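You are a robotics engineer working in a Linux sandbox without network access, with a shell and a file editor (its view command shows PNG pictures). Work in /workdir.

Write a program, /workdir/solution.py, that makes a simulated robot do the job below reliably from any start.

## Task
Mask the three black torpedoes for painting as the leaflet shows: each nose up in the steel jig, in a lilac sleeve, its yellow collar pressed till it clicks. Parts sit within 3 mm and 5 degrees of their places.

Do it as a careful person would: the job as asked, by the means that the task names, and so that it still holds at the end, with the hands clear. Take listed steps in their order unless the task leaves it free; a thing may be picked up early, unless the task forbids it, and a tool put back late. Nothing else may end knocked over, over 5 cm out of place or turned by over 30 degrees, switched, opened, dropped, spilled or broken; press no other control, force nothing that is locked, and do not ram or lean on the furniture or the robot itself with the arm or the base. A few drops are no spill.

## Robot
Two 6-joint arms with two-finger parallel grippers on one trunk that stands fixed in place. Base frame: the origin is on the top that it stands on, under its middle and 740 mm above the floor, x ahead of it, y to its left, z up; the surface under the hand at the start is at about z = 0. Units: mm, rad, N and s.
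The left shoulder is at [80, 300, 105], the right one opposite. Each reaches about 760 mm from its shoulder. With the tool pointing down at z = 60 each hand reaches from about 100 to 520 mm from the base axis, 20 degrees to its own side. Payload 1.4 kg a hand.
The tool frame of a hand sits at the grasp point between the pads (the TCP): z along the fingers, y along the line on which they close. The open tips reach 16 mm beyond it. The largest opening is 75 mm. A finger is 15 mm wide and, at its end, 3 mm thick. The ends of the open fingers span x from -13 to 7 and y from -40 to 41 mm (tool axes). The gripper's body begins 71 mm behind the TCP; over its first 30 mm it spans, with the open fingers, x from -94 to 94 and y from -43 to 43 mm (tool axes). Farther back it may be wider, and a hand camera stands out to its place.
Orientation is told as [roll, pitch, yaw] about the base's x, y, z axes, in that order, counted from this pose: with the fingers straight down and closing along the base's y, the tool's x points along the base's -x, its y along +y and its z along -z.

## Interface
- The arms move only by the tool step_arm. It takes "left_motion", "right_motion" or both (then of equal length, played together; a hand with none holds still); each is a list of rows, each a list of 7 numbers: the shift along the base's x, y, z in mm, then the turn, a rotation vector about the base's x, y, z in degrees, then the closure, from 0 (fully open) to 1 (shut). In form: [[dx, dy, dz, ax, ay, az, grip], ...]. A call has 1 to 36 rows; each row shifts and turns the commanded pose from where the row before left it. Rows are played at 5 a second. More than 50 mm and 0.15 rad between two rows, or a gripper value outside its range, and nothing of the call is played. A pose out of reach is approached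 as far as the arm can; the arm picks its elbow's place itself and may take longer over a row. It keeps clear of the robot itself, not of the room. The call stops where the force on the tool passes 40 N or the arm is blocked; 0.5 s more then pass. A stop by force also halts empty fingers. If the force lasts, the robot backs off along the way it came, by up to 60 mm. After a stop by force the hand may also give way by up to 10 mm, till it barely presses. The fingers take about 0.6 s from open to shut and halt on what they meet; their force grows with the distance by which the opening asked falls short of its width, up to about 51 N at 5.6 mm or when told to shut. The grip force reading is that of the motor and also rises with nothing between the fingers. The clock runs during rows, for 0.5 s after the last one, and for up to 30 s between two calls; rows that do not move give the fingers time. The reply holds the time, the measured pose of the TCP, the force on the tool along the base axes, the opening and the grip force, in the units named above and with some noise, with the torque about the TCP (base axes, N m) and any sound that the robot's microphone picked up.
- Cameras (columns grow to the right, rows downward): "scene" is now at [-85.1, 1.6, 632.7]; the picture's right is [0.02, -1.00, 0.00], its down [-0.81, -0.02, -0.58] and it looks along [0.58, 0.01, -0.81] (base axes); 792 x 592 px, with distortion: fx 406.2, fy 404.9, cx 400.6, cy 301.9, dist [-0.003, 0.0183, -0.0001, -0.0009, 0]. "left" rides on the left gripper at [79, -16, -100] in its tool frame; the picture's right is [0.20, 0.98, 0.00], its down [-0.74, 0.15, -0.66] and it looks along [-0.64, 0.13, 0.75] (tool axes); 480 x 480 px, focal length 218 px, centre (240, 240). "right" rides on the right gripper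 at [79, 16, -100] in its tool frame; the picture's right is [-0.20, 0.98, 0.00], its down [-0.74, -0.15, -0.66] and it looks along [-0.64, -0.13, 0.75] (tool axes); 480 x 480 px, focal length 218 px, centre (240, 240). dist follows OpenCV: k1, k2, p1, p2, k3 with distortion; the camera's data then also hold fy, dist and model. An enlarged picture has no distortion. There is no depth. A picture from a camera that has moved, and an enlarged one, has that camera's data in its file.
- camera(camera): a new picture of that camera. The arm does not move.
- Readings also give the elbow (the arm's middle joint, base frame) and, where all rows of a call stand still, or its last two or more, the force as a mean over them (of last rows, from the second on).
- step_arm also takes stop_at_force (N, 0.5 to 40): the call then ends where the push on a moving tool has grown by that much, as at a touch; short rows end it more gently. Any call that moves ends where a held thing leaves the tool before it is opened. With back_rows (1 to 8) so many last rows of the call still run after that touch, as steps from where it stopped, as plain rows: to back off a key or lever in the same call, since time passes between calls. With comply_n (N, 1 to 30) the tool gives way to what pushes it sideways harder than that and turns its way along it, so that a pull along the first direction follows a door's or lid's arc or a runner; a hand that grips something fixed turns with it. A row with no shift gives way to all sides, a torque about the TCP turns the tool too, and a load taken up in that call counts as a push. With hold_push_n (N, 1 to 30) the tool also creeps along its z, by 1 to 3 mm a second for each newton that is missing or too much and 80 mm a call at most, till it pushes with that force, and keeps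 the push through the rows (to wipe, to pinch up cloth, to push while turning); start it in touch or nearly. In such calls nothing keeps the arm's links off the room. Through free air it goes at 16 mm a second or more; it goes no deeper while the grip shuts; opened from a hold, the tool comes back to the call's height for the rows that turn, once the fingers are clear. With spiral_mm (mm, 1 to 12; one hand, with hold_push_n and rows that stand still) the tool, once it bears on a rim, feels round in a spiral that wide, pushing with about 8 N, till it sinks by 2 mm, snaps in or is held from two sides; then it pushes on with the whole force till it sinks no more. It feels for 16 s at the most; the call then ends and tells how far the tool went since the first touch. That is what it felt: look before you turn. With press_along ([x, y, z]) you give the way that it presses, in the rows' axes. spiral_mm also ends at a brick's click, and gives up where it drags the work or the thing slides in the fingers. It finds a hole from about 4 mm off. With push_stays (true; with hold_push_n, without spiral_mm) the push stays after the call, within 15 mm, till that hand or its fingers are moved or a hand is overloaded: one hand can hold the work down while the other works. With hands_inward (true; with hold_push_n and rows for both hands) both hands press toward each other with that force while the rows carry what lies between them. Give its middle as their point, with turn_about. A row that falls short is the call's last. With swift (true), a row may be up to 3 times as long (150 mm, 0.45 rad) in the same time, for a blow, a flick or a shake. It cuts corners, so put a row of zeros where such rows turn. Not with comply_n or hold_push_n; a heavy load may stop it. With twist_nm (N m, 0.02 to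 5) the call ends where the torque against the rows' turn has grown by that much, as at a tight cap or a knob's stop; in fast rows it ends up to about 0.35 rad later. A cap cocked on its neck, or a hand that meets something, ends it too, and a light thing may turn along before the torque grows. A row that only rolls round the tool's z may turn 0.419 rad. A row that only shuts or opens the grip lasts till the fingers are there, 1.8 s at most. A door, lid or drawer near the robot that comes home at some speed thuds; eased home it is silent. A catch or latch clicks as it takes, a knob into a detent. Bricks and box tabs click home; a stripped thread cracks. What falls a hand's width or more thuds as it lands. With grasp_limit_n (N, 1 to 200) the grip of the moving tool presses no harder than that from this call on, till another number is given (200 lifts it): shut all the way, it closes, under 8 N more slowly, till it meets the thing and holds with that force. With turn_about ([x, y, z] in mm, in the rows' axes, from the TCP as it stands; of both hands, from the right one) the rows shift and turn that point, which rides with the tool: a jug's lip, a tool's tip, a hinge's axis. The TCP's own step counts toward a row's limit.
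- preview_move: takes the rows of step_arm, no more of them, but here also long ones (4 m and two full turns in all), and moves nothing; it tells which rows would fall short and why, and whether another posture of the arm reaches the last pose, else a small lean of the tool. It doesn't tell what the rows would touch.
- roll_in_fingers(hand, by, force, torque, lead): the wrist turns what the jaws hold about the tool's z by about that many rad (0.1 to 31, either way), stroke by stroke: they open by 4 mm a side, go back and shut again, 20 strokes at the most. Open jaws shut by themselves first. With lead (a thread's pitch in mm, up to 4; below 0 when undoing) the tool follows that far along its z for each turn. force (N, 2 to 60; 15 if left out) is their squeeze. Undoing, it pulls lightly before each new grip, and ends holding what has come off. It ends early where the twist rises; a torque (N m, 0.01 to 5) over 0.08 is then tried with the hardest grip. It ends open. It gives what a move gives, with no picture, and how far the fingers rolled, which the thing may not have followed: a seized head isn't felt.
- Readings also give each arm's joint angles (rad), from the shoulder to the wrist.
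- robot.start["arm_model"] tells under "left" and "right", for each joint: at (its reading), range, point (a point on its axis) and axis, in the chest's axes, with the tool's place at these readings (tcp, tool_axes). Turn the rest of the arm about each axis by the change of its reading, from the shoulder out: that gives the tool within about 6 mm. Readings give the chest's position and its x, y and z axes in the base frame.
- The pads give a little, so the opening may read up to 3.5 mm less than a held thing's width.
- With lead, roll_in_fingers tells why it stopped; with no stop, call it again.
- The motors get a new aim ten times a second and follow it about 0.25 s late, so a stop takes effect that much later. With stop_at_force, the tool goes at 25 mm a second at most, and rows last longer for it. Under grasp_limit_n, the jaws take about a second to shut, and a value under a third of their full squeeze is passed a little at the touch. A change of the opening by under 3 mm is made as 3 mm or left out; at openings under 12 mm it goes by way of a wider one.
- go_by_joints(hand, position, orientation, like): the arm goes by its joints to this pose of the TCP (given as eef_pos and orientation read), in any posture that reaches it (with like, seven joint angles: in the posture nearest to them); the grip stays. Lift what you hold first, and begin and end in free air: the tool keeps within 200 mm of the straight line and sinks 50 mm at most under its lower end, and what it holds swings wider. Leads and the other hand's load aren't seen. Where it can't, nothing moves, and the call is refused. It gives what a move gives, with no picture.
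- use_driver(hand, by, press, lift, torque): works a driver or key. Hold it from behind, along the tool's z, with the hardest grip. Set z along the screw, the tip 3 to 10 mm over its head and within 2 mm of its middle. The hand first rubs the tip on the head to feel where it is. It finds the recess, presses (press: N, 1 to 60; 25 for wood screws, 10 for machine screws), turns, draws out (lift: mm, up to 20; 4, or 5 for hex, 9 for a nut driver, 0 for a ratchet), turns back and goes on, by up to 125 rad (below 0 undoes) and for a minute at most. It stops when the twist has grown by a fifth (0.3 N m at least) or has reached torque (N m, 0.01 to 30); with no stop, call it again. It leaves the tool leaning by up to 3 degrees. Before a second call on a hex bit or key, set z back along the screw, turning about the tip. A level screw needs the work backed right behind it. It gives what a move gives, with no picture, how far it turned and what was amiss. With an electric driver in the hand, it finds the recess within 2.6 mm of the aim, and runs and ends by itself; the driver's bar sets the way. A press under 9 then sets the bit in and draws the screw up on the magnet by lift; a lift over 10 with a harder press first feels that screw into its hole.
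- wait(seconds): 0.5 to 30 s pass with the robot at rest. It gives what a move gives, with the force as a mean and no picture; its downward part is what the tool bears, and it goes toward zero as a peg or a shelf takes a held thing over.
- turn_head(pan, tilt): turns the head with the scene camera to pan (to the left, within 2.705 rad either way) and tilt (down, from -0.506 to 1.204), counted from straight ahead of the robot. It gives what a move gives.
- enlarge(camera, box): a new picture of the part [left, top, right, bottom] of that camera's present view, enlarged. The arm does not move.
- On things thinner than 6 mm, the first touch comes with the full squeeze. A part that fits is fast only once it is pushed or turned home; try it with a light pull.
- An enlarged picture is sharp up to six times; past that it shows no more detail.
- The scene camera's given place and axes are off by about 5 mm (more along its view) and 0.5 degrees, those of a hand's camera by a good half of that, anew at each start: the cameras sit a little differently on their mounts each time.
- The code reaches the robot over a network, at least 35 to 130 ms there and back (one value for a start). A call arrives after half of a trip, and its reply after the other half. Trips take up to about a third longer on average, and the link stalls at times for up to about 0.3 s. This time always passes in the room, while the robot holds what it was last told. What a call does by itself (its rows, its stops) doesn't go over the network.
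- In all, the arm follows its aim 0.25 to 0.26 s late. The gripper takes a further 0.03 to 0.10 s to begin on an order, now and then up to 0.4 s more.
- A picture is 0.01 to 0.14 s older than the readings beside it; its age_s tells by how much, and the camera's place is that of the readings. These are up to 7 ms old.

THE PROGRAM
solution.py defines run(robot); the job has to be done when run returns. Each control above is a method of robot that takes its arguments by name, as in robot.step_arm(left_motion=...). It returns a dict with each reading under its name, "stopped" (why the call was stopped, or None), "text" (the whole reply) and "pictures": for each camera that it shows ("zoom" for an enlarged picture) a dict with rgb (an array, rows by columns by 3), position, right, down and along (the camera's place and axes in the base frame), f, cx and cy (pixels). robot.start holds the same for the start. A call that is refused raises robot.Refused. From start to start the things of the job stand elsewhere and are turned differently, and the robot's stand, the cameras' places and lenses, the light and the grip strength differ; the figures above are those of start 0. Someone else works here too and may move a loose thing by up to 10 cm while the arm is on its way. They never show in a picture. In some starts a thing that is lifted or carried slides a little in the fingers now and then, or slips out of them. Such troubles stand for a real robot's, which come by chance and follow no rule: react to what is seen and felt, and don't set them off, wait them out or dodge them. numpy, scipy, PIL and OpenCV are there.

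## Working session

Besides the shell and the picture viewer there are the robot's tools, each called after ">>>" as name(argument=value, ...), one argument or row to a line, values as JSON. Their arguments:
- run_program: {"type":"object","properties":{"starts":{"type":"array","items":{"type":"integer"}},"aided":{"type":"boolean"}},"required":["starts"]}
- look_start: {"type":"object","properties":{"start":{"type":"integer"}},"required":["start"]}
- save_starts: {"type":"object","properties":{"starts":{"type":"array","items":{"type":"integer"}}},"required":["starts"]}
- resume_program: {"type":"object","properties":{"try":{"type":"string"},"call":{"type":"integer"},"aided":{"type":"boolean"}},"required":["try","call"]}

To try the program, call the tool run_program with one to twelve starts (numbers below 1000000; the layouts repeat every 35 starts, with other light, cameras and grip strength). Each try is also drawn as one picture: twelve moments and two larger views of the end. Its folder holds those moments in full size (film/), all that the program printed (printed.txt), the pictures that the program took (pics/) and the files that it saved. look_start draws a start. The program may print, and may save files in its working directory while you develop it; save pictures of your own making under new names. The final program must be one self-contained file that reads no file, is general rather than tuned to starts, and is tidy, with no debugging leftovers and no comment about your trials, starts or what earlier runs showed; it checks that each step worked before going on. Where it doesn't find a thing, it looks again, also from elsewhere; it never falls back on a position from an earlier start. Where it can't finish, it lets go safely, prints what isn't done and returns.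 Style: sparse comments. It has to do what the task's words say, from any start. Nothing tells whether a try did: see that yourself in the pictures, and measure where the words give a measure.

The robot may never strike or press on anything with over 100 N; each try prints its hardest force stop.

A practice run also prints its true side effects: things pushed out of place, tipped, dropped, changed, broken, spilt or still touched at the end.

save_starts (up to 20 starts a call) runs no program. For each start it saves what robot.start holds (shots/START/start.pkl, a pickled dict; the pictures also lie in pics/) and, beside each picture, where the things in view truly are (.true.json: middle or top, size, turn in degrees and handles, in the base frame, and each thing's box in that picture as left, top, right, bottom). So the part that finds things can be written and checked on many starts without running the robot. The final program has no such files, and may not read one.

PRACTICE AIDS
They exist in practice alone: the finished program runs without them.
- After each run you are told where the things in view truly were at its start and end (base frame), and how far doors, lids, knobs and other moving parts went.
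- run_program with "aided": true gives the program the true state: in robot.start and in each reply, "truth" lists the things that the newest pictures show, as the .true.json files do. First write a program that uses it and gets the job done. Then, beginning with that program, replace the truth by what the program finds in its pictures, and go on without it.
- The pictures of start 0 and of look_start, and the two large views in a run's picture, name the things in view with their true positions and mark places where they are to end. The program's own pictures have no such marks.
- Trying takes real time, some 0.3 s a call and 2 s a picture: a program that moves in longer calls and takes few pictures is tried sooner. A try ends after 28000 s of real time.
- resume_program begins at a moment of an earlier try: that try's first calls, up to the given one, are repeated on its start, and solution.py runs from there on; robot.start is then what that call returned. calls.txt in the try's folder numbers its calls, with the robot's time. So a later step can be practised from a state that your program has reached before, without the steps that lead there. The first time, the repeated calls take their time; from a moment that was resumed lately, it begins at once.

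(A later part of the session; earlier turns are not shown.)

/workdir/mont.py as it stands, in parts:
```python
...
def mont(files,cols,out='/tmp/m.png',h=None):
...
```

>>> run_program(
  starts=[116,118,120,123,126,129,132,135,138,139,143,150],
  aided=false,
)

```text
start 116: the program ran to its end; ended at 571 s after 420 calls; force stops 0; side effects: none; picture: runs/029_start116/film.png
truly, at the start (base frame, mm): primed torpedo middle [407.0, 80.0, 94.0], turned -90.0 degrees; lilac masking sleeve middle [437.0, -300.0, 59.0], turned -90.0 degrees; primed torpedo middle [372.0, 135.0, 94.0], turned -90.0 degrees; lilac masking sleeve middle [402.0, -355.0, 59.0], turned -90.0 degrees; primed torpedo middle [337.0, 190.0, 94.0], turned -90.0 degrees; lilac masking sleeve middle [367.0, -410.0, 59.0], turned -90.0 degrees; yellow masking collar middle [265.0, -247.0, 16.0], turned 78.0 degrees; yellow masking collar middle [288.0, -457.0, 16.0], turned -20.0 degrees; yellow masking collar middle [254.0, -92.0, 16.0], turned 98.0 degrees; spray jig middle [387.0, -110.0, 33.0], turned -90.0 degrees; masking board middle [357.0, -110.0, 28.0], turned -90.0 degrees; leaflet middle [642.0, -110.0, 133.0], turned -90.0 degrees; blue tray middle [247.0, 635.0, 13.0], turned -90.0 degrees
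truly, at the end (base frame, mm): primed torpedo middle [387.0, -45.0, 100.0], turned -119.0 degrees; lilac masking sleeve middle [387.0, -175.0, 105.0], turned -57.0 degrees; primed torpedo middle [387.0, -110.0, 100.0], turned -132.0 degrees; lilac masking sleeve middle [387.0, -110.0, 105.0], turned -55.0 degrees; primed torpedo middle [387.0, -175.0, 100.0], turned -121.0 degrees; lilac masking sleeve middle [387.0, -45.0, 105.0], turned -58.0 degrees; yellow masking collar middle [387.0, -175.0, 160.0], turned 115.0 degrees; yellow masking collar middle [387.0, -45.0, 160.0], turned 49.0 degrees; yellow masking collar middle [387.0, -110.0, 160.0], turned 94.0 degrees; blue tray middle [247.0, 635.0, 13.0], turned -90.0 degrees; spray jig middle [387.0, -110.0, 33.0], turned -90.0 degrees; masking board middle [357.0, -110.0, 28.0], turned -90.0 degrees
All three torpedoes are masked.

start 118: the program ran to its end; ended at 546 s after 388 calls; force stops 0; side effects: none; picture: runs/029_start118/film.png
truly, at the start (base frame, mm): primed torpedo middle [357.0, 130.0, 94.0], turned -90.0 degrees; lilac masking sleeve middle [387.0, -250.0, 59.0], turned -90.0 degrees; primed torpedo middle [322.0, 185.0, 94.0], turned -90.0 degrees; lilac masking sleeve middle [352.0, -305.0, 59.0], turned -90.0 degrees; primed torpedo middle [287.0, 240.0, 94.0], turned -105.0 degrees; lilac masking sleeve middle [317.0, -360.0, 59.0], turned -90.0 degrees; yellow masking collar middle [183.0, 146.0, 16.0], turned 121.0 degrees; yellow masking collar middle [209.0, -187.0, 16.0], turned 57.0 degrees; yellow masking collar middle [223.0, -1.0, 16.0], turned 139.0 degrees; spray jig middle [337.0, -60.0, 33.0], turned -90.0 degrees; masking board middle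 [307.0, -60.0, 28.0], turned -90.0 degrees; leaflet middle [592.0, -60.0, 133.0], turned -90.0 degrees
truly, at the end (base frame, mm): primed torpedo middle [337.0, 5.0, 100.0], turned -115.0 degrees; lilac masking sleeve middle [337.0, -125.0, 105.0], turned -71.0 degrees; primed torpedo middle [337.0, -60.0, 100.0], turned -111.0 degrees; lilac masking sleeve middle [337.0, -60.0, 105.0], turned -56.0 degrees; primed torpedo middle [337.0, -125.0, 100.0], turned -142.0 degrees; lilac masking sleeve middle [337.0, 4.0, 105.0], turned -84.0 degrees; yellow masking collar middle [337.0, 5.0, 160.0], turned 103.0 degrees; yellow masking collar middle [337.0, -125.0, 160.0], turned 102.0 degrees; yellow masking collar middle [337.0, -60.0, 160.0], turned 113.0 degrees; spray jig middle [337.0, -60.0, 33.0], turned -90.0 degrees
All three torpedoes are masked.

start 120: the program ran to its end; ended at 607 s after 450 calls; force stops 0; side effects: none; picture: runs/029_start120/film.png
truly, at the start (base frame, mm): primed torpedo middle [407.0, 280.0, 94.0], turned -90.0 degrees; lilac masking sleeve middle [437.0, -100.0, 59.0], turned -90.0 degrees; primed torpedo middle [372.0, 335.0, 94.0], turned -90.0 degrees; lilac masking sleeve middle [402.0, -155.0, 59.0], turned -90.0 degrees; primed torpedo middle [337.0, 390.0, 94.0], turned -90.0 degrees; lilac masking sleeve middle [367.0, -210.0, 59.0], turned -90.0 degrees; yellow masking collar middle [184.0, -63.0, 16.0], turned -54.0 degrees; yellow masking collar middle [186.0, 13.0, 16.0], turned -175.0 degrees; yellow masking collar middle [185.0, 62.0, 16.0], turned -4.0 degrees; spray jig middle [387.0, 90.0, 33.0], turned -90.0 degrees; masking board middle [357.0, 90.0, 28.0], turned -90.0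 degrees; leaflet middle [646.0, 97.0, 133.0], turned -89.0 degrees
truly, at the end (base frame, mm): primed torpedo middle [388.0, 155.0, 100.0], turned -107.0 degrees; lilac masking sleeve middle [387.0, 25.0, 105.0], turned -87.0 degrees; primed torpedo middle [387.0, 90.0, 100.0], turned -127.0 degrees; lilac masking sleeve middle [387.0, 90.0, 105.0], turned -59.0 degrees; primed torpedo middle [387.0, 25.0, 100.0], turned -129.0 degrees; lilac masking sleeve middle [387.0, 155.0, 105.0], turned -72.0 degrees; yellow masking collar middle [388.0, 155.0, 160.0], turned 13.0 degrees; yellow masking collar middle [387.0, 25.0, 160.0], turned -148.0 degrees; yellow masking collar middle [387.0, 90.0, 160.0], turned 36.0 degrees; masking board middle [357.0, 90.0, 28.0], turned -90.0 degrees; spray jig middle [387.0, 90.0, 33.0], turned -90.0 degrees
the left arm stopped in row 8 (left hand): the held thing left the tool; the commanded pose is now the measured one
All three torpedoes are masked.

start 123: the program ran to its end; ended at 573 s after 433 calls; force stops 0; side effects: none; picture: runs/029_start123/film.png
truly, at the start (base frame, mm): primed torpedo middle [407.0, 130.0, 94.0], turned -90.0 degrees; lilac masking sleeve middle [437.0, -250.0, 59.0], turned -90.0 degrees; primed torpedo middle [372.0, 185.0, 94.0], turned -90.0 degrees; lilac masking sleeve middle [402.0, -305.0, 59.0], turned -90.0 degrees; primed torpedo middle [337.0, 240.0, 94.0], turned -105.0 degrees; lilac masking sleeve middle [367.0, -360.0, 59.0], turned -90.0 degrees; yellow masking collar middle [285.0, -378.0, 16.0], turned -62.0 degrees; yellow masking collar middle [278.0, -52.0, 16.0], turned 5.0 degrees; yellow masking collar middle [258.0, -314.0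, 16.0], turned 14.0 degrees; spray jig middle [387.0, -60.0, 33.0], turned -90.0 degrees; masking board middle [357.0, -60.0, 28.0], turned -90.0 degrees; leaflet middle [642.0, -60.0, 133.0], turned -90.0 degrees; blue tray middle [247.0, 685.0, 13.0], turned -90.0 degrees
truly, at the end (base frame, mm): primed torpedo middle [387.0, 5.0, 100.0], turned -109.0 degrees; lilac masking sleeve middle [387.0, -125.0, 105.0], turned -71.0 degrees; primed torpedo middle [387.0, -60.0, 100.0], turned -119.0 degrees; lilac masking sleeve middle [387.0, -60.0, 105.0], turned -77.0 degrees; primed torpedo middle [387.0, -125.0, 100.0], turned -146.0 degrees; lilac masking sleeve middle [388.0, 5.0, 105.0], turned -58.0 degrees; yellow masking collar middle [387.0, -60.0, 160.0], turned 13.0 degrees; yellow masking collar middle [387.0, 5.0, 160.0], turned 30.0 degrees; yellow masking collar middle [387.0, -125.0, 160.0], turned 72.0 degrees; blue tray middle [247.0, 685.0, 13.0], turned -90.0 degrees
All three torpedoes are masked.

start 126: the program ran to its end; ended at 568 s after 415 calls; force stops 0; side effects: none; picture: runs/029_start126/film.png
truly, at the start (base frame, mm): primed torpedo middle [407.0, 80.0, 94.0], turned -90.0 degrees; lilac masking sleeve middle [437.0, -300.0, 59.0], turned -90.0 degrees; primed torpedo middle [372.0, 135.0, 94.0], turned -90.0 degrees; lilac masking sleeve middle [402.0, -355.0, 59.0], turned -90.0 degrees; primed torpedo middle [337.0, 190.0, 94.0], turned -90.0 degrees; lilac masking sleeve middle [367.0, -410.0, 59.0], turned -90.0 degrees; yellow masking collar middle [240.0, -170.0, 16.0], turned -81.0 degrees; yellow masking collar middle [267.0, 18.0, 16.0], turned -39.0 degrees; yellow masking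 collar middle [248.0, -112.0, 16.0], turned -107.0 degrees; spray jig middle [387.0, -110.0, 33.0], turned -90.0 degrees; masking board middle [357.0, -110.0, 28.0], turned -90.0 degrees; leaflet middle [642.0, -110.0, 133.0], turned -90.0 degrees; blue tray middle [247.0, 635.0, 13.0], turned -90.0 degrees
truly, at the end (base frame, mm): primed torpedo middle [387.0, -45.0, 100.0], turned -117.0 degrees; lilac masking sleeve middle [387.0, -175.0, 105.0], turned -72.0 degrees; primed torpedo middle [387.0, -110.0, 100.0], turned -130.0 degrees; lilac masking sleeve middle [387.0, -110.0, 105.0], turned -62.0 degrees; primed torpedo middle [387.0, -175.0, 100.0], turned -131.0 degrees; lilac masking sleeve middle [387.0, -45.0, 105.0], turned -58.0 degrees; yellow masking collar middle [387.0, -175.0, 160.0], turned -65.0 degrees; yellow masking collar middle [387.0, -110.0, 160.0], turned -55.0 degrees; yellow masking collar middle [387.0, -45.0, 160.0], turned -112.0 degrees; blue tray middle [247.0, 635.0, 13.0], turned -90.0 degrees; spray jig middle [387.0, -110.0, 33.0], turned -90.0 degrees; masking board middle [357.0, -110.0, 28.0], turned -90.0 degrees
All three torpedoes are masked.

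start 129: the program ran to its end; ended at 534 s after 409 calls; force stops 0; side effects: none; picture: runs/029_start129/film.png
truly, at the start (base frame, mm): primed torpedo middle [407.0, 80.0, 94.0], turned -90.0 degrees; lilac masking sleeve middle [437.0, -300.0, 59.0], turned -90.0 degrees; primed torpedo middle [372.0, 135.0, 94.0], turned -90.0 degrees; lilac masking sleeve middle [402.0, -355.0, 59.0], turned -90.0 degrees; primed torpedo middle [337.0, 190.0, 94.0], turned -90.0 degrees; lilac masking sleeve middle [367.0, -410.0, 59.0], turned -90.0 degrees; yellow masking collar middle [204.0, -66.0, 16.0], turned 51.0 degrees; yellow masking collar middle [264.0, -130.0, 16.0], turned -99.0 degrees; yellow masking collar middle [264.0, -261.0, 16.0], turned -144.0 degrees; spray jig middle [387.0, -110.0, 33.0], turned -90.0 degrees; masking board middle [357.0, -110.0, 28.0], turned -90.0 degrees; leaflet middle [642.0, -110.0, 133.0], turned -90.0 degrees; blue tray middle [247.0, 635.0, 13.0], turned -90.0 degrees
truly, at the end (base frame, mm): primed torpedo middle [387.0, -45.0, 100.0], turned -117.0 degrees; lilac masking sleeve middle [387.0, -175.0, 105.0], turned -79.0 degrees; primed torpedo middle [387.0, -110.0, 100.0], turned -131.0 degrees; lilac masking sleeve middle [387.0, -110.0, 105.0], turned -64.0 degrees; primed torpedo middle [387.0, -175.0, 100.0], turned -130.0 degrees; lilac masking sleeve middle [387.0, -45.0, 105.0], turned -58.0 degrees; yellow masking collar middle [387.0, -45.0, 160.0], turned 45.0 degrees; yellow masking collar middle [387.0, -110.0, 160.0], turned -110.0 degrees; yellow masking collar middle [387.0, -175.0, 160.0], turned -101.0 degrees; blue tray middle [247.0, 635.0, 13.0], turned -90.0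 degrees; spray jig middle [387.0, -110.0, 33.0], turned -90.0 degrees; masking board middle [357.0, -110.0, 28.0], turned -90.0 degrees
All three torpedoes are masked.

start 132: the program ran to its end; ended at 561 s after 411 calls; force stops 0; side effects: none; picture: runs/029_start132/film.png
truly, at the start (base frame, mm): primed torpedo middle [407.0, 80.0, 94.0], turned -90.0 degrees; lilac masking sleeve middle [437.0, -300.0, 59.0], turned -90.0 degrees; primed torpedo middle [372.0, 135.0, 94.0], turned -90.0 degrees; lilac masking sleeve middle [402.0, -355.0, 59.0], turned -90.0 degrees; primed torpedo middle [337.0, 190.0, 94.0], turned -90.0 degrees; lilac masking sleeve middle [367.0, -410.0, 59.0], turned -90.0 degrees; yellow masking collar middle [304.0, -416.0, 16.0], turned -75.0 degrees; yellow masking collar middle [230.0, -159.0, 16.0], turned -177.0 degrees; yellow masking collar middle [258.0, -95.0, 16.0], turned 151.0 degrees; spray jig middle [387.0, -110.0, 33.0], turned -90.0 degrees; masking board middle [357.0, -110.0, 28.0], turned -90.0 degrees; leaflet middle [642.0, -110.0, 133.0], turned -90.0 degrees; blue tray middle [247.0, 635.0, 13.0], turned -90.0 degrees
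truly, at the end (base frame, mm): primed torpedo middle [387.0, -45.0, 100.0], turned -116.0 degrees; lilac masking sleeve middle [387.0, -175.0, 105.0], turned -56.0 degrees; primed torpedo middle [387.0, -110.0, 100.0], turned -131.0 degrees; lilac masking sleeve middle [387.0, -110.0, 105.0], turned -59.0 degrees; primed torpedo middle [387.0, -175.0, 100.0], turned -131.0 degrees; lilac masking sleeve middle [387.0, -45.0, 105.0], turned -59.0 degrees; yellow masking collar middle [387.0, -45.0, 160.0], turned 12.0 degrees; yellow masking collar middle [387.0, -175.0, 160.0], turned -162.0 degrees; yellow masking collar middle [387.0, -110.0, 160.0], turned 162.0 degrees; blue tray middle [247.0, 635.0, 13.0], turned -90.0 degrees; spray jig middle [387.0, -110.0, 33.0], turned -90.0 degrees; masking board middle [357.0, -110.0, 28.0], turned -90.0 degrees
All three torpedoes are masked.

start 135: the program ran to its end; ended at 660 s after 466 calls; force stops 0; side effects: none; picture: runs/029_start135/film.png
truly, at the start (base frame, mm): primed torpedo middle [407.0, 280.0, 94.0], turned -90.0 degrees; lilac masking sleeve middle [437.0, -100.0, 59.0], turned -90.0 degrees; primed torpedo middle [372.0, 335.0, 94.0], turned -90.0 degrees; lilac masking sleeve middle [402.0, -155.0, 59.0], turned -90.0 degrees; primed torpedo middle [337.0, 390.0, 94.0], turned -90.0 degrees; lilac masking sleeve middle [367.0, -210.0, 59.0], turned -90.0 degrees; yellow masking collar middle [306.0, -225.0, 16.0], turned 120.0 degrees; yellow masking collar middle [214.0, 99.0, 16.0], turned 109.0 degrees; yellow masking collar middle [190.0, 27.0, 16.0], turned 114.0 degrees; spray jig middle [387.0, 90.0, 33.0], turned -90.0 degrees; masking board middle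 [357.0, 90.0, 28.0], turned -90.0 degrees; leaflet middle [649.0, 89.0, 133.0], turned -91.0 degrees
truly, at the end (base frame, mm): primed torpedo middle [387.0, 155.0, 100.0], turned -121.0 degrees; lilac masking sleeve middle [387.0, 25.0, 105.0], turned -75.0 degrees; primed torpedo middle [387.0, 90.0, 100.0], turned -130.0 degrees; lilac masking sleeve middle [387.0, 90.0, 105.0], turned -56.0 degrees; primed torpedo middle [386.0, 25.0, 100.0], turned -133.0 degrees; lilac masking sleeve middle [387.0, 155.0, 105.0], turned -59.0 degrees; yellow masking collar middle [387.0, 155.0, 160.0], turned 121.0 degrees; yellow masking collar middle [387.0, 90.0, 160.0], turned 88.0 degrees; yellow masking collar middle [386.0, 25.0, 160.0], turned 129.0 degrees; masking board middle [357.0, 90.0, 28.0], turned -90.0 degrees; spray jig middle [387.0, 90.0, 33.0], turned -90.0 degrees
the collar is not between the fingers
All three torpedoes are masked.

start 138: the program ran to its end; ended at 545 s after 393 calls; force stops 0; side effects: none; picture: runs/029_start138/film.png
truly, at the start (base frame, mm): primed torpedo middle [357.0, -20.0, 94.0], turned -90.0 degrees; lilac masking sleeve middle [387.0, -400.0, 59.0], turned -90.0 degrees; primed torpedo middle [322.0, 35.0, 94.0], turned -90.0 degrees; lilac masking sleeve middle [352.0, -455.0, 59.0], turned -90.0 degrees; primed torpedo middle [287.0, 90.0, 94.0], turned -90.0 degrees; yellow masking collar middle [236.0, -17.0, 16.0], turned 128.0 degrees; yellow masking collar middle [134.0, -166.0, 16.0], turned -5.0 degrees; yellow masking collar middle [180.0, -166.0, 16.0], turned 155.0 degrees; spray jig middle [337.0, -210.0, 33.0], turned -90.0 degrees; masking board middle [307.0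, -210.0, 28.0], turned -90.0 degrees; leaflet middle [592.0, -210.0, 133.0], turned -90.0 degrees; blue tray middle [197.0, 535.0, 13.0], turned -90.0 degrees
truly, at the end (base frame, mm): primed torpedo middle [337.0, -145.0, 100.0], turned -121.0 degrees; lilac masking sleeve middle [337.0, -275.0, 105.0], turned -57.0 degrees; primed torpedo middle [337.0, -210.0, 100.0], turned -128.0 degrees; lilac masking sleeve middle [337.0, -210.0, 105.0], turned -59.0 degrees; primed torpedo middle [337.0, -275.0, 100.0], turned -133.0 degrees; lilac masking sleeve middle [337.0, -145.0, 105.0], turned -63.0 degrees; yellow masking collar middle [337.0, -145.0, 160.0], turned 111.0 degrees; yellow masking collar middle [337.0, -275.0, 160.0], turned -14.0 degrees; yellow masking collar middle [337.0, -210.0, 160.0], turned 171.0 degrees; spray jig middle [337.0, -210.0, 33.0], turned -90.0 degrees; masking board middle [307.0, -210.0, 28.0], turned -90.0 degrees; leaflet middle [592.0, -210.0, 133.0], turned -90.0 degrees
All three torpedoes are masked.

start 139: the program ran to its end; ended at 646 s after 447 calls; force stops 0; side effects: none; picture: runs/029_start139/film.png
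truly, at the start (base frame, mm): primed torpedo middle [357.0, 130.0, 94.0], turned -90.0 degrees; lilac masking sleeve middle [385.0, -250.0, 59.0], turned -90.0 degrees; primed torpedo middle [322.0, 185.0, 94.0], turned -90.0 degrees; lilac masking sleeve middle [352.0, -305.0, 59.0], turned -90.0 degrees; primed torpedo middle [286.0, 240.0, 94.0], turned -105.0 degrees; lilac masking sleeve middle [317.0, -360.0, 59.0], turned -90.0 degrees; yellow masking collar middle [159.0, -10.0, 16.0], turned -99.0 degrees; yellow masking collar middle [205.0, -299.0, 16.0], turned 154.0 degrees; yellow masking collar middle [160.0, -177.0, 16.0], turned -178.0 degrees; spray jig middle [337.0, -60.0, 33.0], turned -90.0 degrees; masking board middle [307.0, -60.0, 28.0], turned -90.0 degrees; leaflet middle [592.0, -60.0, 133.0], turned -90.0 degrees
truly, at the end (base frame, mm): primed torpedo middle [337.0, 5.0, 100.0], turned -115.0 degrees; lilac masking sleeve middle [337.0, -125.0, 105.0], turned -73.0 degrees; primed torpedo middle [337.0, -61.0, 100.0], turned -120.0 degrees; lilac masking sleeve middle [337.0, -60.0, 105.0], turned -89.0 degrees; primed torpedo middle [337.0, -125.0, 100.0], turned -133.0 degrees; lilac masking sleeve middle [337.0, 5.0, 105.0], turned -84.0 degrees; yellow masking collar middle [337.0, 5.0, 160.0], turned -109.0 degrees; yellow masking collar middle [337.0, -126.0, 160.0], turned 101.0 degrees; yellow masking collar middle [337.0, -61.0, 160.0], turned -145.0 degrees; spray jig middle [337.0, -60.0, 33.0], turned -90.0 degrees
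All three torpedoes are masked.

start 143: the program ran to its end; ended at 567 s after 418 calls; force stops 0; side effects: none; picture: runs/029_start143/film.png
truly, at the start (base frame, mm): primed torpedo middle [407.0, 130.0, 94.0], turned -90.0 degrees; lilac masking sleeve middle [437.0, -250.0, 59.0], turned -90.0 degrees; primed torpedo middle [372.0, 185.0, 94.0], turned -90.0 degrees; lilac masking sleeve middle [402.0, -306.0, 59.0], turned -89.0 degrees; primed torpedo middle [337.0, 240.0, 94.0], turned -90.0 degrees; lilac masking sleeve middle [367.0, -360.0, 59.0], turned -90.0 degrees; yellow masking collar middle [189.0, -192.0, 16.0], turned -24.0 degrees; yellow masking collar middle [312.0, -416.0, 16.0], turned -32.0 degrees; yellow masking collar middle [203.0, 20.0, 16.0], turned -109.0 degrees; spray jig middle [387.0, -60.0, 33.0], turned -90.0 degrees; masking board middle [357.0, -60.0, 28.0], turned -90.0 degrees; leaflet middle [647.0, -57.0, 133.0], turned -89.0 degrees; blue tray middle [247.0, 685.0, 13.0], turned -90.0 degrees
truly, at the end (base frame, mm): primed torpedo middle [387.0, 5.0, 100.0], turned -104.0 degrees; lilac masking sleeve middle [387.0, -125.0, 105.0], turned -70.0 degrees; primed torpedo middle [387.0, -60.0, 100.0], turned -116.0 degrees; lilac masking sleeve middle [387.0, -60.0, 105.0], turned -74.0 degrees; primed torpedo middle [387.0, -125.0, 100.0], turned -134.0 degrees; lilac masking sleeve middle [387.0, 5.0, 105.0], turned -57.0 degrees; yellow masking collar middle [387.0, -125.0, 160.0], turned 28.0 degrees; yellow masking collar middle [387.0, -60.0, 160.0], turned 46.0 degrees; yellow masking collar middle [387.0, 5.0, 160.0], turned -111.0 degrees; blue tray middle [247.0, 685.0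, 13.0], turned -90.0 degrees
All three torpedoes are masked.

start 150: the program ran to its end; ended at 571 s after 440 calls; force stops 0; side effects: none; picture: runs/029_start150/film.png
truly, at the start (base frame, mm): primed torpedo middle [357.0, 30.0, 94.0], turned -90.0 degrees; lilac masking sleeve middle [387.0, -349.0, 59.0], turned -89.0 degrees; primed torpedo middle [322.0, 85.0, 94.0], turned -90.0 degrees; lilac masking sleeve middle [352.0, -405.0, 59.0], turned -90.0 degrees; primed torpedo middle [287.0, 140.0, 94.0], turned -90.0 degrees; lilac masking sleeve middle [317.0, -460.0, 59.0], turned -90.0 degrees; yellow masking collar middle [212.0, -441.0, 16.0], turned 64.0 degrees; yellow masking collar middle [138.0, -195.0, 16.0], turned -43.0 degrees; yellow masking collar middle [179.0, -123.0, 16.0], turned -92.0 degrees; blue tray middle [197.0, 585.0, 13.0], turned -90.0 degrees; spray jig middle [337.0, -160.0, 33.0], turned -90.0 degrees; masking board middle [307.0, -160.0, 28.0], turned -90.0 degrees
truly, at the end (base frame, mm): primed torpedo middle [337.0, -95.0, 100.0], turned -117.0 degrees; lilac masking sleeve middle [337.0, -225.0, 105.0], turned -60.0 degrees; primed torpedo middle [337.0, -160.0, 100.0], turned -134.0 degrees; lilac masking sleeve middle [337.0, -160.0, 105.0], turned -57.0 degrees; primed torpedo middle [337.0, -225.0, 100.0], turned -123.0 degrees; lilac masking sleeve middle [337.0, -95.0, 105.0], turned -48.0 degrees; yellow masking collar middle [337.0, -160.0, 160.0], turned 96.0 degrees; yellow masking collar middle [337.0, -225.0, 160.0], turned 14.0 degrees; yellow masking collar middle [337.0, -95.0, 160.0], turned -65.0 degrees; blue tray middle [197.0, 585.0, 13.0], turned -90.0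 degrees; spray jig middle [337.0, -160.0, 33.0], turned -90.0 degrees; masking board middle [307.0, -160.0, 28.0], turned -90.0 degrees
the right arm stopped in row 7 (right hand): the held thing left the tool; the commanded pose is now the measured one
All three torpedoes are masked.
```

```bash
cd /workdir && ls runs/029_start120 && head -c 1200 runs/029_start120/calls.txt; echo; for d in runs/029_start*; do echo $d snaps $(grep -c -i 'snap' $d/calls.txt) left $(grep -c -i 'left the tool' $d/calls.txt); done; grep -n -i 'left the tool' runs/029_start{120,150}/calls.txt | cut -c1-400
```

```text
calls.txt
film
film.png
pics
printed.txt
solution.py
1 4.5 s step_arm
2 8.8 s step_arm
3 11.5 s step_arm
4 14.4 s step_arm
5 14.4 s enlarge
6 14.6 s enlarge
7 15.9 s turn_head
8 15.9 s camera
9 16.0 s enlarge
10 16.2 s enlarge
11 17.6 s turn_head
12 17.7 s camera
13 17.8 s enlarge
14 18.3 s enlarge
15 18.5 s enlarge
16 18.6 s enlarge
17 18.7 s enlarge
18 18.8 s enlarge
19 19.5 s enlarge
20 20.5 s enlarge
21 21.6 s enlarge
22 22.0 s enlarge
23 22.4 s enlarge
24 22.7 s enlarge
25 22.9 s enlarge
26 23.2 s enlarge
27 23.5 s enlarge
28 29.3 s step_arm
29 29.4 s enlarge
30 32.1 s step_arm
31 32.2 s enlarge
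32 34.6 s step_arm
33 34.7 s enlarge
34 37.5 s step_arm
35 44.4 s step_arm
36 44.5 s enlarge
37 45.9 s step_arm
38 48.1 s step_arm
39 48.2 s enlarge
40 49.2 s step_arm
41 51.2 s step_arm
42 54.4 s step_arm
43 62.8 s step_arm
44 62.9 s enlarge
45 63.0 s enlarge
46 63.1 s enlarge
47 65.0 s step_arm
48 65.1 s enlarge
49 65.2 s enlarge
50 65.3 s enlarge
51 66.4 s step_arm
52 67.3 s step_arm
53 68.3 s step_arm
54 70.1 s step_arm
55 71.7 s step_arm
56 73.3 s step_arm
57 74.1 s step_arm
58 75.5 s step_arm
59 77.6 s step_arm
60 83.1 s step_arm
61 83.1 s enlarge
62 83.3 s enlarge
63 83.5 s enlarge
64 83.6 s enlarge
65 83.7 s enlarge
66 83.9 s enl
runs/029_start116 snaps 0 left 0
runs/029_start118 snaps 0 left 0
runs/029_start120 snaps 0 left 0
runs/029_start123 snaps 0 left 0
runs/029_start126 snaps 0 left 0
runs/029_start129 snaps 0 left 0
runs/029_start132 snaps 0 left 0
runs/029_start135 snaps 0 left 0
runs/029_start138 snaps 0 left 0
runs/029_start139 snaps 0 left 0
runs/029_start143 snaps 0 left 0
runs/029_start150 snaps 0 left 0
```

View /workdir/runs/029_start150/film.png

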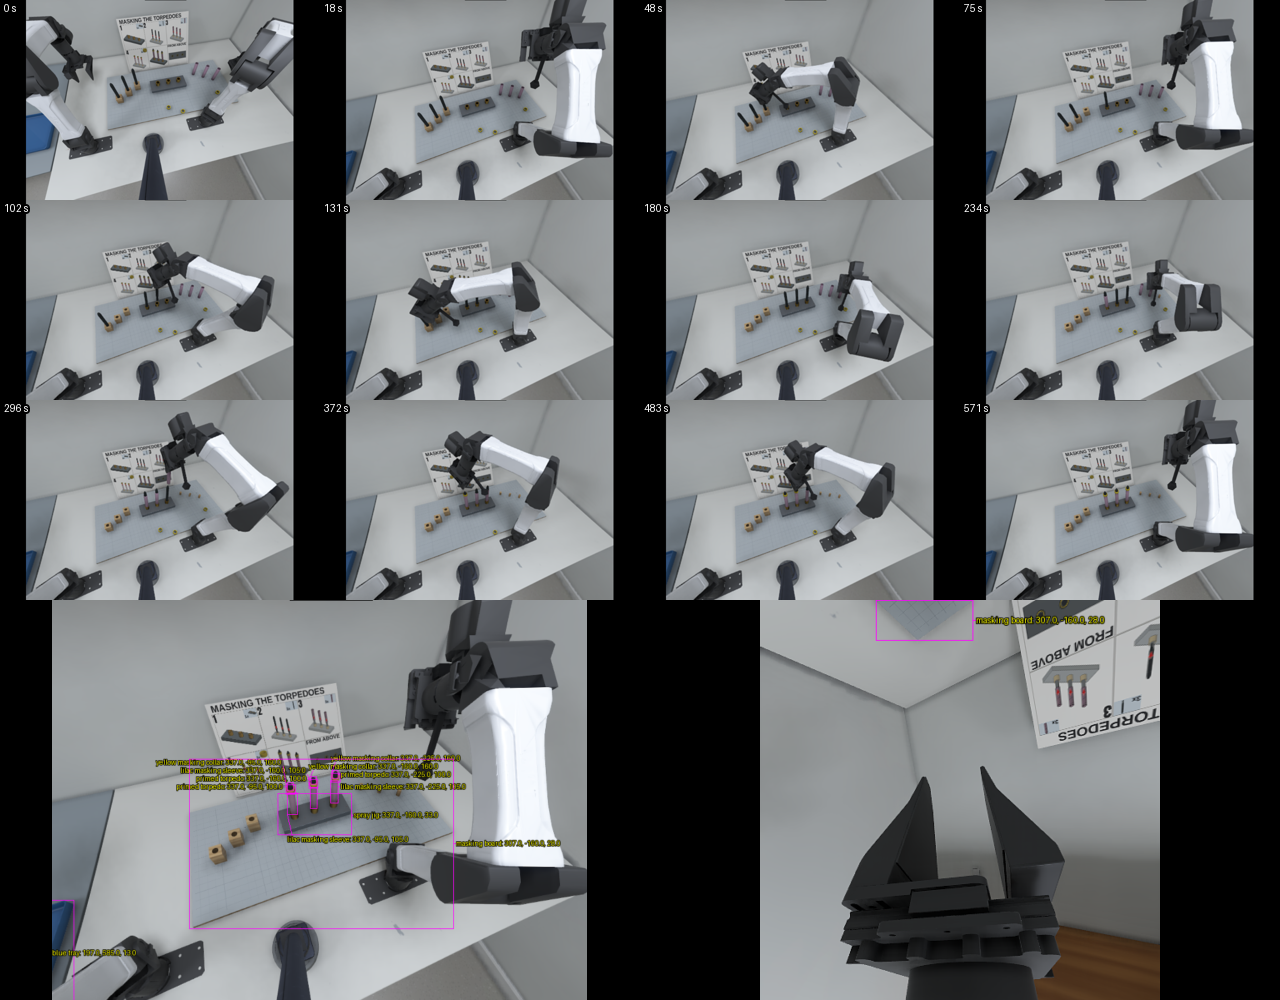

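```bash
cd /workdir && cmp solution.py runs/029_start150/solution.py && echo same-as-tested; cat pics.py mont.py; ls runs/029_start150/pics | wc -l; ls runs/029_start150/pics | head -8; python3 - <<'E'
import glob,json
for s in (120,150,135):
    fs=sorted(glob.glob(f'runs/029_start{s}/pics/*.json'))
    out=[];prev=None
    for f in fs:
        d=json.load(open(f)); p=d['position']
        k='S' if p[2]>550 else f'H({p[0]:.0f},{p[1]:.0f},{p[2]:.0f})'
        if k!='S' and prev=='S': out.append(f.split('/')[-1][:3]+k)
        prev='S' if k=='S' else 'H'
    print(s,len(fs),' '.join(out))
E
```

```text
same-as-tested
# pics.py RUNPREFIX cols height n1 n2 ...  (call numbers) -> /tmp/m.png with fits drawn
from devlib import *
import sys
d=glob.glob('/workdir/runs/'+sys.argv[1]+'*')[0];L=loadlog(d);ims=[]
for n in map(int,sys.argv[4:]):
    e=min(L,key=lambda e:abs(e['n']-n));im=draw(viewof(e),[(shapeof(f),f['pose']) for f in e['fits'][-4:]])
    cv2.putText(im,'%d %s '%(e['n'],e['tag'])+' '.join('%.2f'%f['match'] for f in e['fits'][-4:]),(3,20),0,0.65,(0,255,255),2);ims.append(im)
mont(ims,int(sys.argv[2]),h=int(sys.argv[3]))
import cv2,numpy as np,sys
def mont(files,cols,out='/tmp/m.png',h=None):
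    ims=[cv2.imread(f) if isinstance(f,str) else f for f in files]
    if h: ims=[cv2.resize(i,(int(i.shape[1]*h/i.shape[0]),h),interpolation=cv2.INTER_AREA if h<i.shape[0] else cv2.INTER_CUBIC) for i in ims]
    H=max(i.shape[0] for i in ims);W=max(i.shape[1] for i in ims)
    rows=(len(ims)+cols-1)//cols
    M=np.zeros((rows*H,cols*W,3),np.uint8)
    for k,i in enumerate(ims):
        i=i.copy()
        if isinstance(files[k],str): cv2.putText(i,files[k].split('/')[-1][:-4],(3,14),0,0.5,(0,255,255),1)
        M[k//cols*H:k//cols*H+i.shape[0],k%cols*W:k%cols*W+i.shape[1]]=i
    cv2.imwrite(out,M)
if __name__=='__main__':
    mont(sys.argv[3:],int(sys.argv[1]),h=int(sys.argv[2]) or None)
400
000_left.json
000_left.png
000_right.json
000_right.png
000_scene.json
000_scene.png
007_zoom.json
007_zoom.png
120 202 007H(159,318,331) 033H(224,175,296) 056H(285,94,191) 085H(208,304,162) 099H(275,144,193) 126H(240,277,162) 140H(268,191,191) 168H(283,-25,132) 184H(264,46,283) 210H(285,-29,114) 226H(265,123,271) 252H(267,-75,130) 269H(280,214,285) 292H(125,53,123) 317H(150,136,123) 333H(306,111,257) 358H(287,92,254) 381H(112,163,136) 396H(285,142,269) 418H(285,141,264) 440H(193,58,135) 457H(278,190,270) 477H(276,189,266)
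150 200 007H(158,321,332) 033H(166,-234,294) 056H(235,-164,184) 083H(258,-81,160) 099H(226,-205,186) 126H(205,-17,158) 143H(222,-267,187) 170H(191,-346,126) 184H(221,-115,281) 208H(205,-326,123) 225H(220,-180,279) 250H(229,-304,126) 263H(218,-242,280) 284H(66,-175,126) 301H(251,-183,260) 323H(238,-160,256) 343H(200,-307,140) 368H(99,-416,140) 386H(235,-202,272) 407H(230,-204,256) 428H(69,-121,133) 444H(229,-239,274) 464H(223,-240,256)
135 205 007H(158,320,331) 033H(222,178,296) 056H(288,98,187) 084H(209,302,159) 098H(278,151,188) 126H(242,277,159) 142H(281,217,187) 169H(293,-20,130) 184H(270,52,282) 211H(298,-25,114) 227H(270,127,272) 250H(276,-68,113) 263H(269,197,267) 285H(130,141,126) 304H(312,113,258) 329H(294,94,255) 354H(107,168,125) 370H(315,188,260) 391H(284,146,255) 417H(286,144,253) 434H(246,-106,121) 457H(192,-154,102) 472H(263,197,225) 494H(274,193,254)
```

```bash
cd /workdir && python3 - <<'E'
import glob,json
from mont import mont
sel=[]
for s,lo,hi in ((120,292,326),(150,343,378),(135,434,466)):
    fs=[f for f in sorted(glob.glob(f'runs/029_start{s}/pics/*.json')) if lo<=int(f.split('/')[-1][:3])<=hi and json.load(open(f))['position'][2]<550]
    print(s,[f.split('/')[-1] for f in fs])
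    sel+=[f[:-5]+'.png' for f in fs[:4]]
mont(sel,4,h=280)
ends=[]
for d in sorted(glob.glob('runs/029_start*')):
    ends+=sorted(glob.glob(d+'/pics/*.png'))[-3:-2]
mont(ends,4,out='/tmp/m2.png',h=280)
E
```

```text
120 ['292_zoom.json', '296_zoom.json', '317_zoom.json', '320_zoom.json']
150 ['343_zoom.json', '346_zoom.json', '368_zoom.json', '371_zoom.json']
135 ['434_zoom.json', '438_zoom.json', '457_zoom.json', '460_zoom.json']
```

View /tmp/m.png

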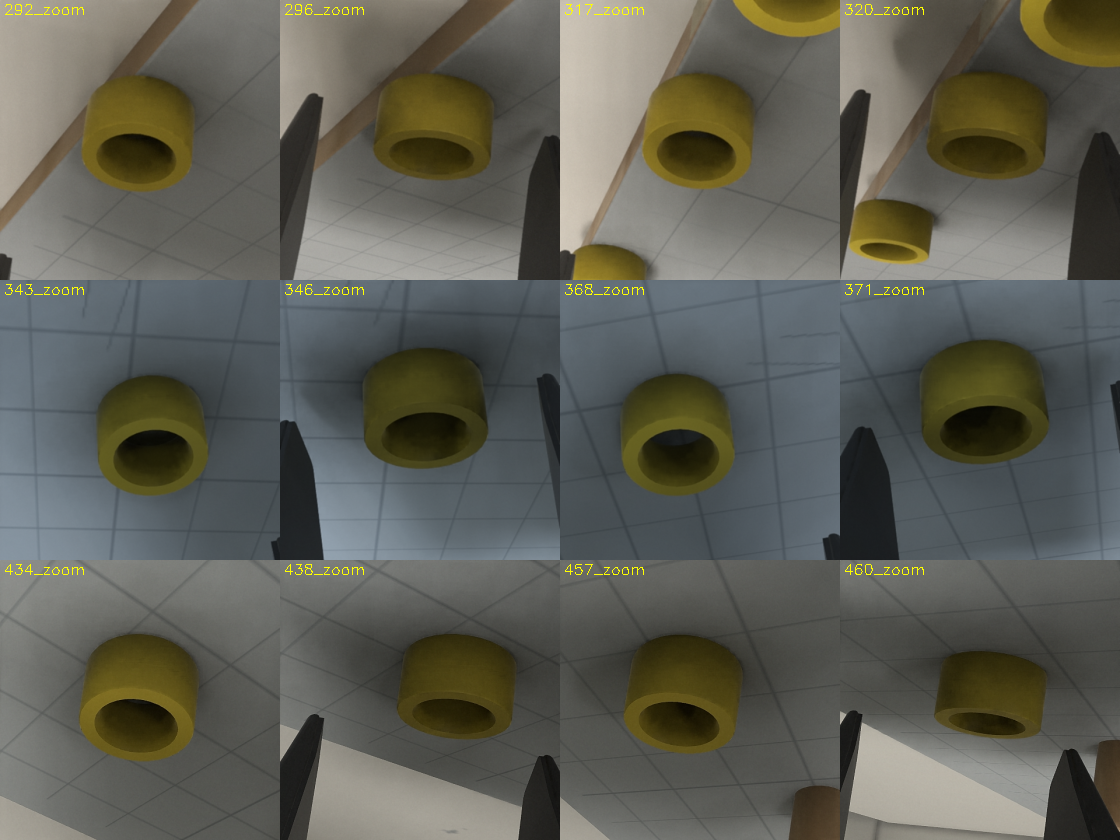

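View /tmp/m2.png

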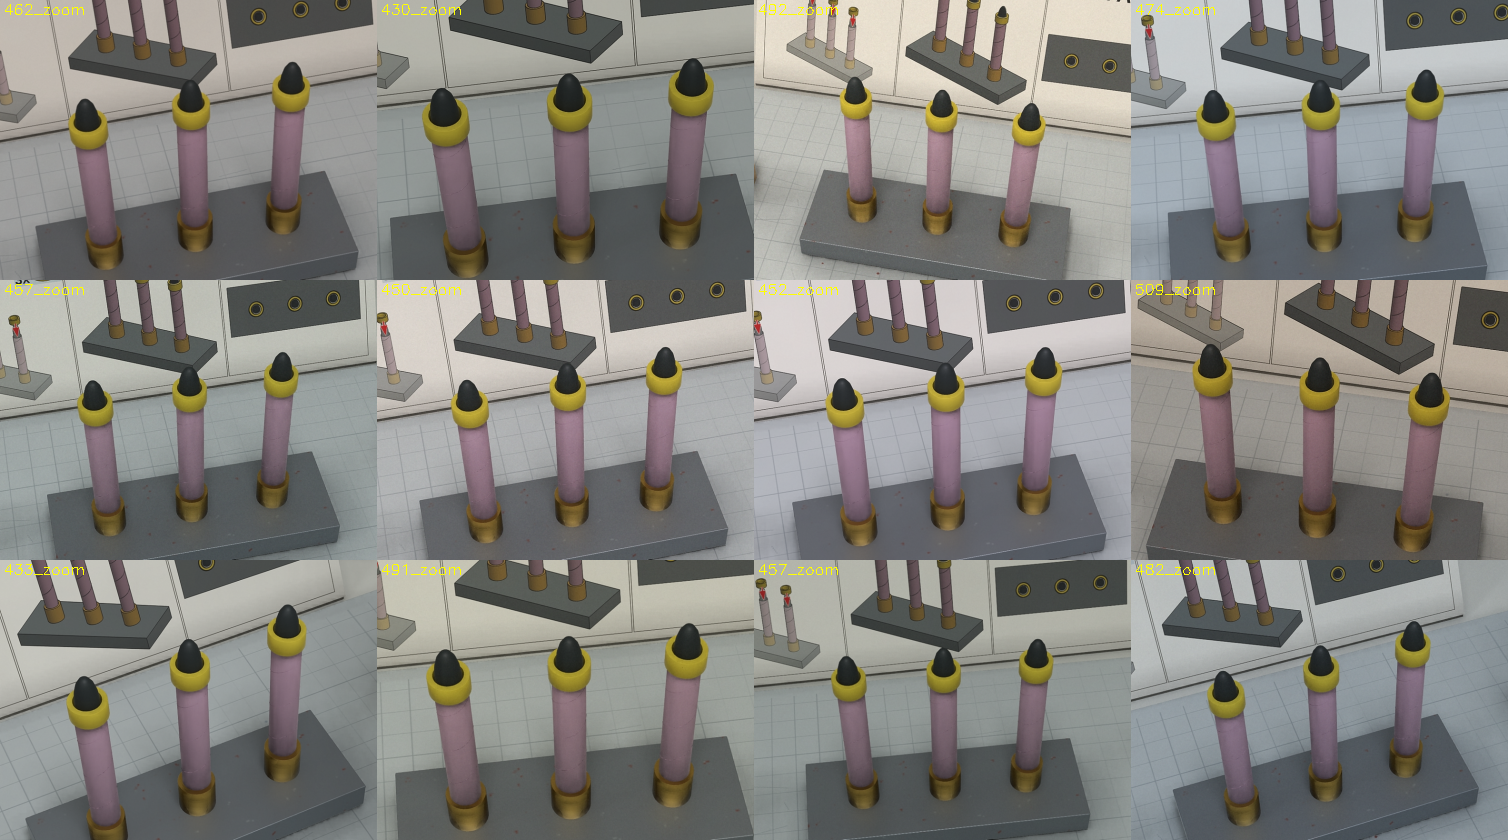

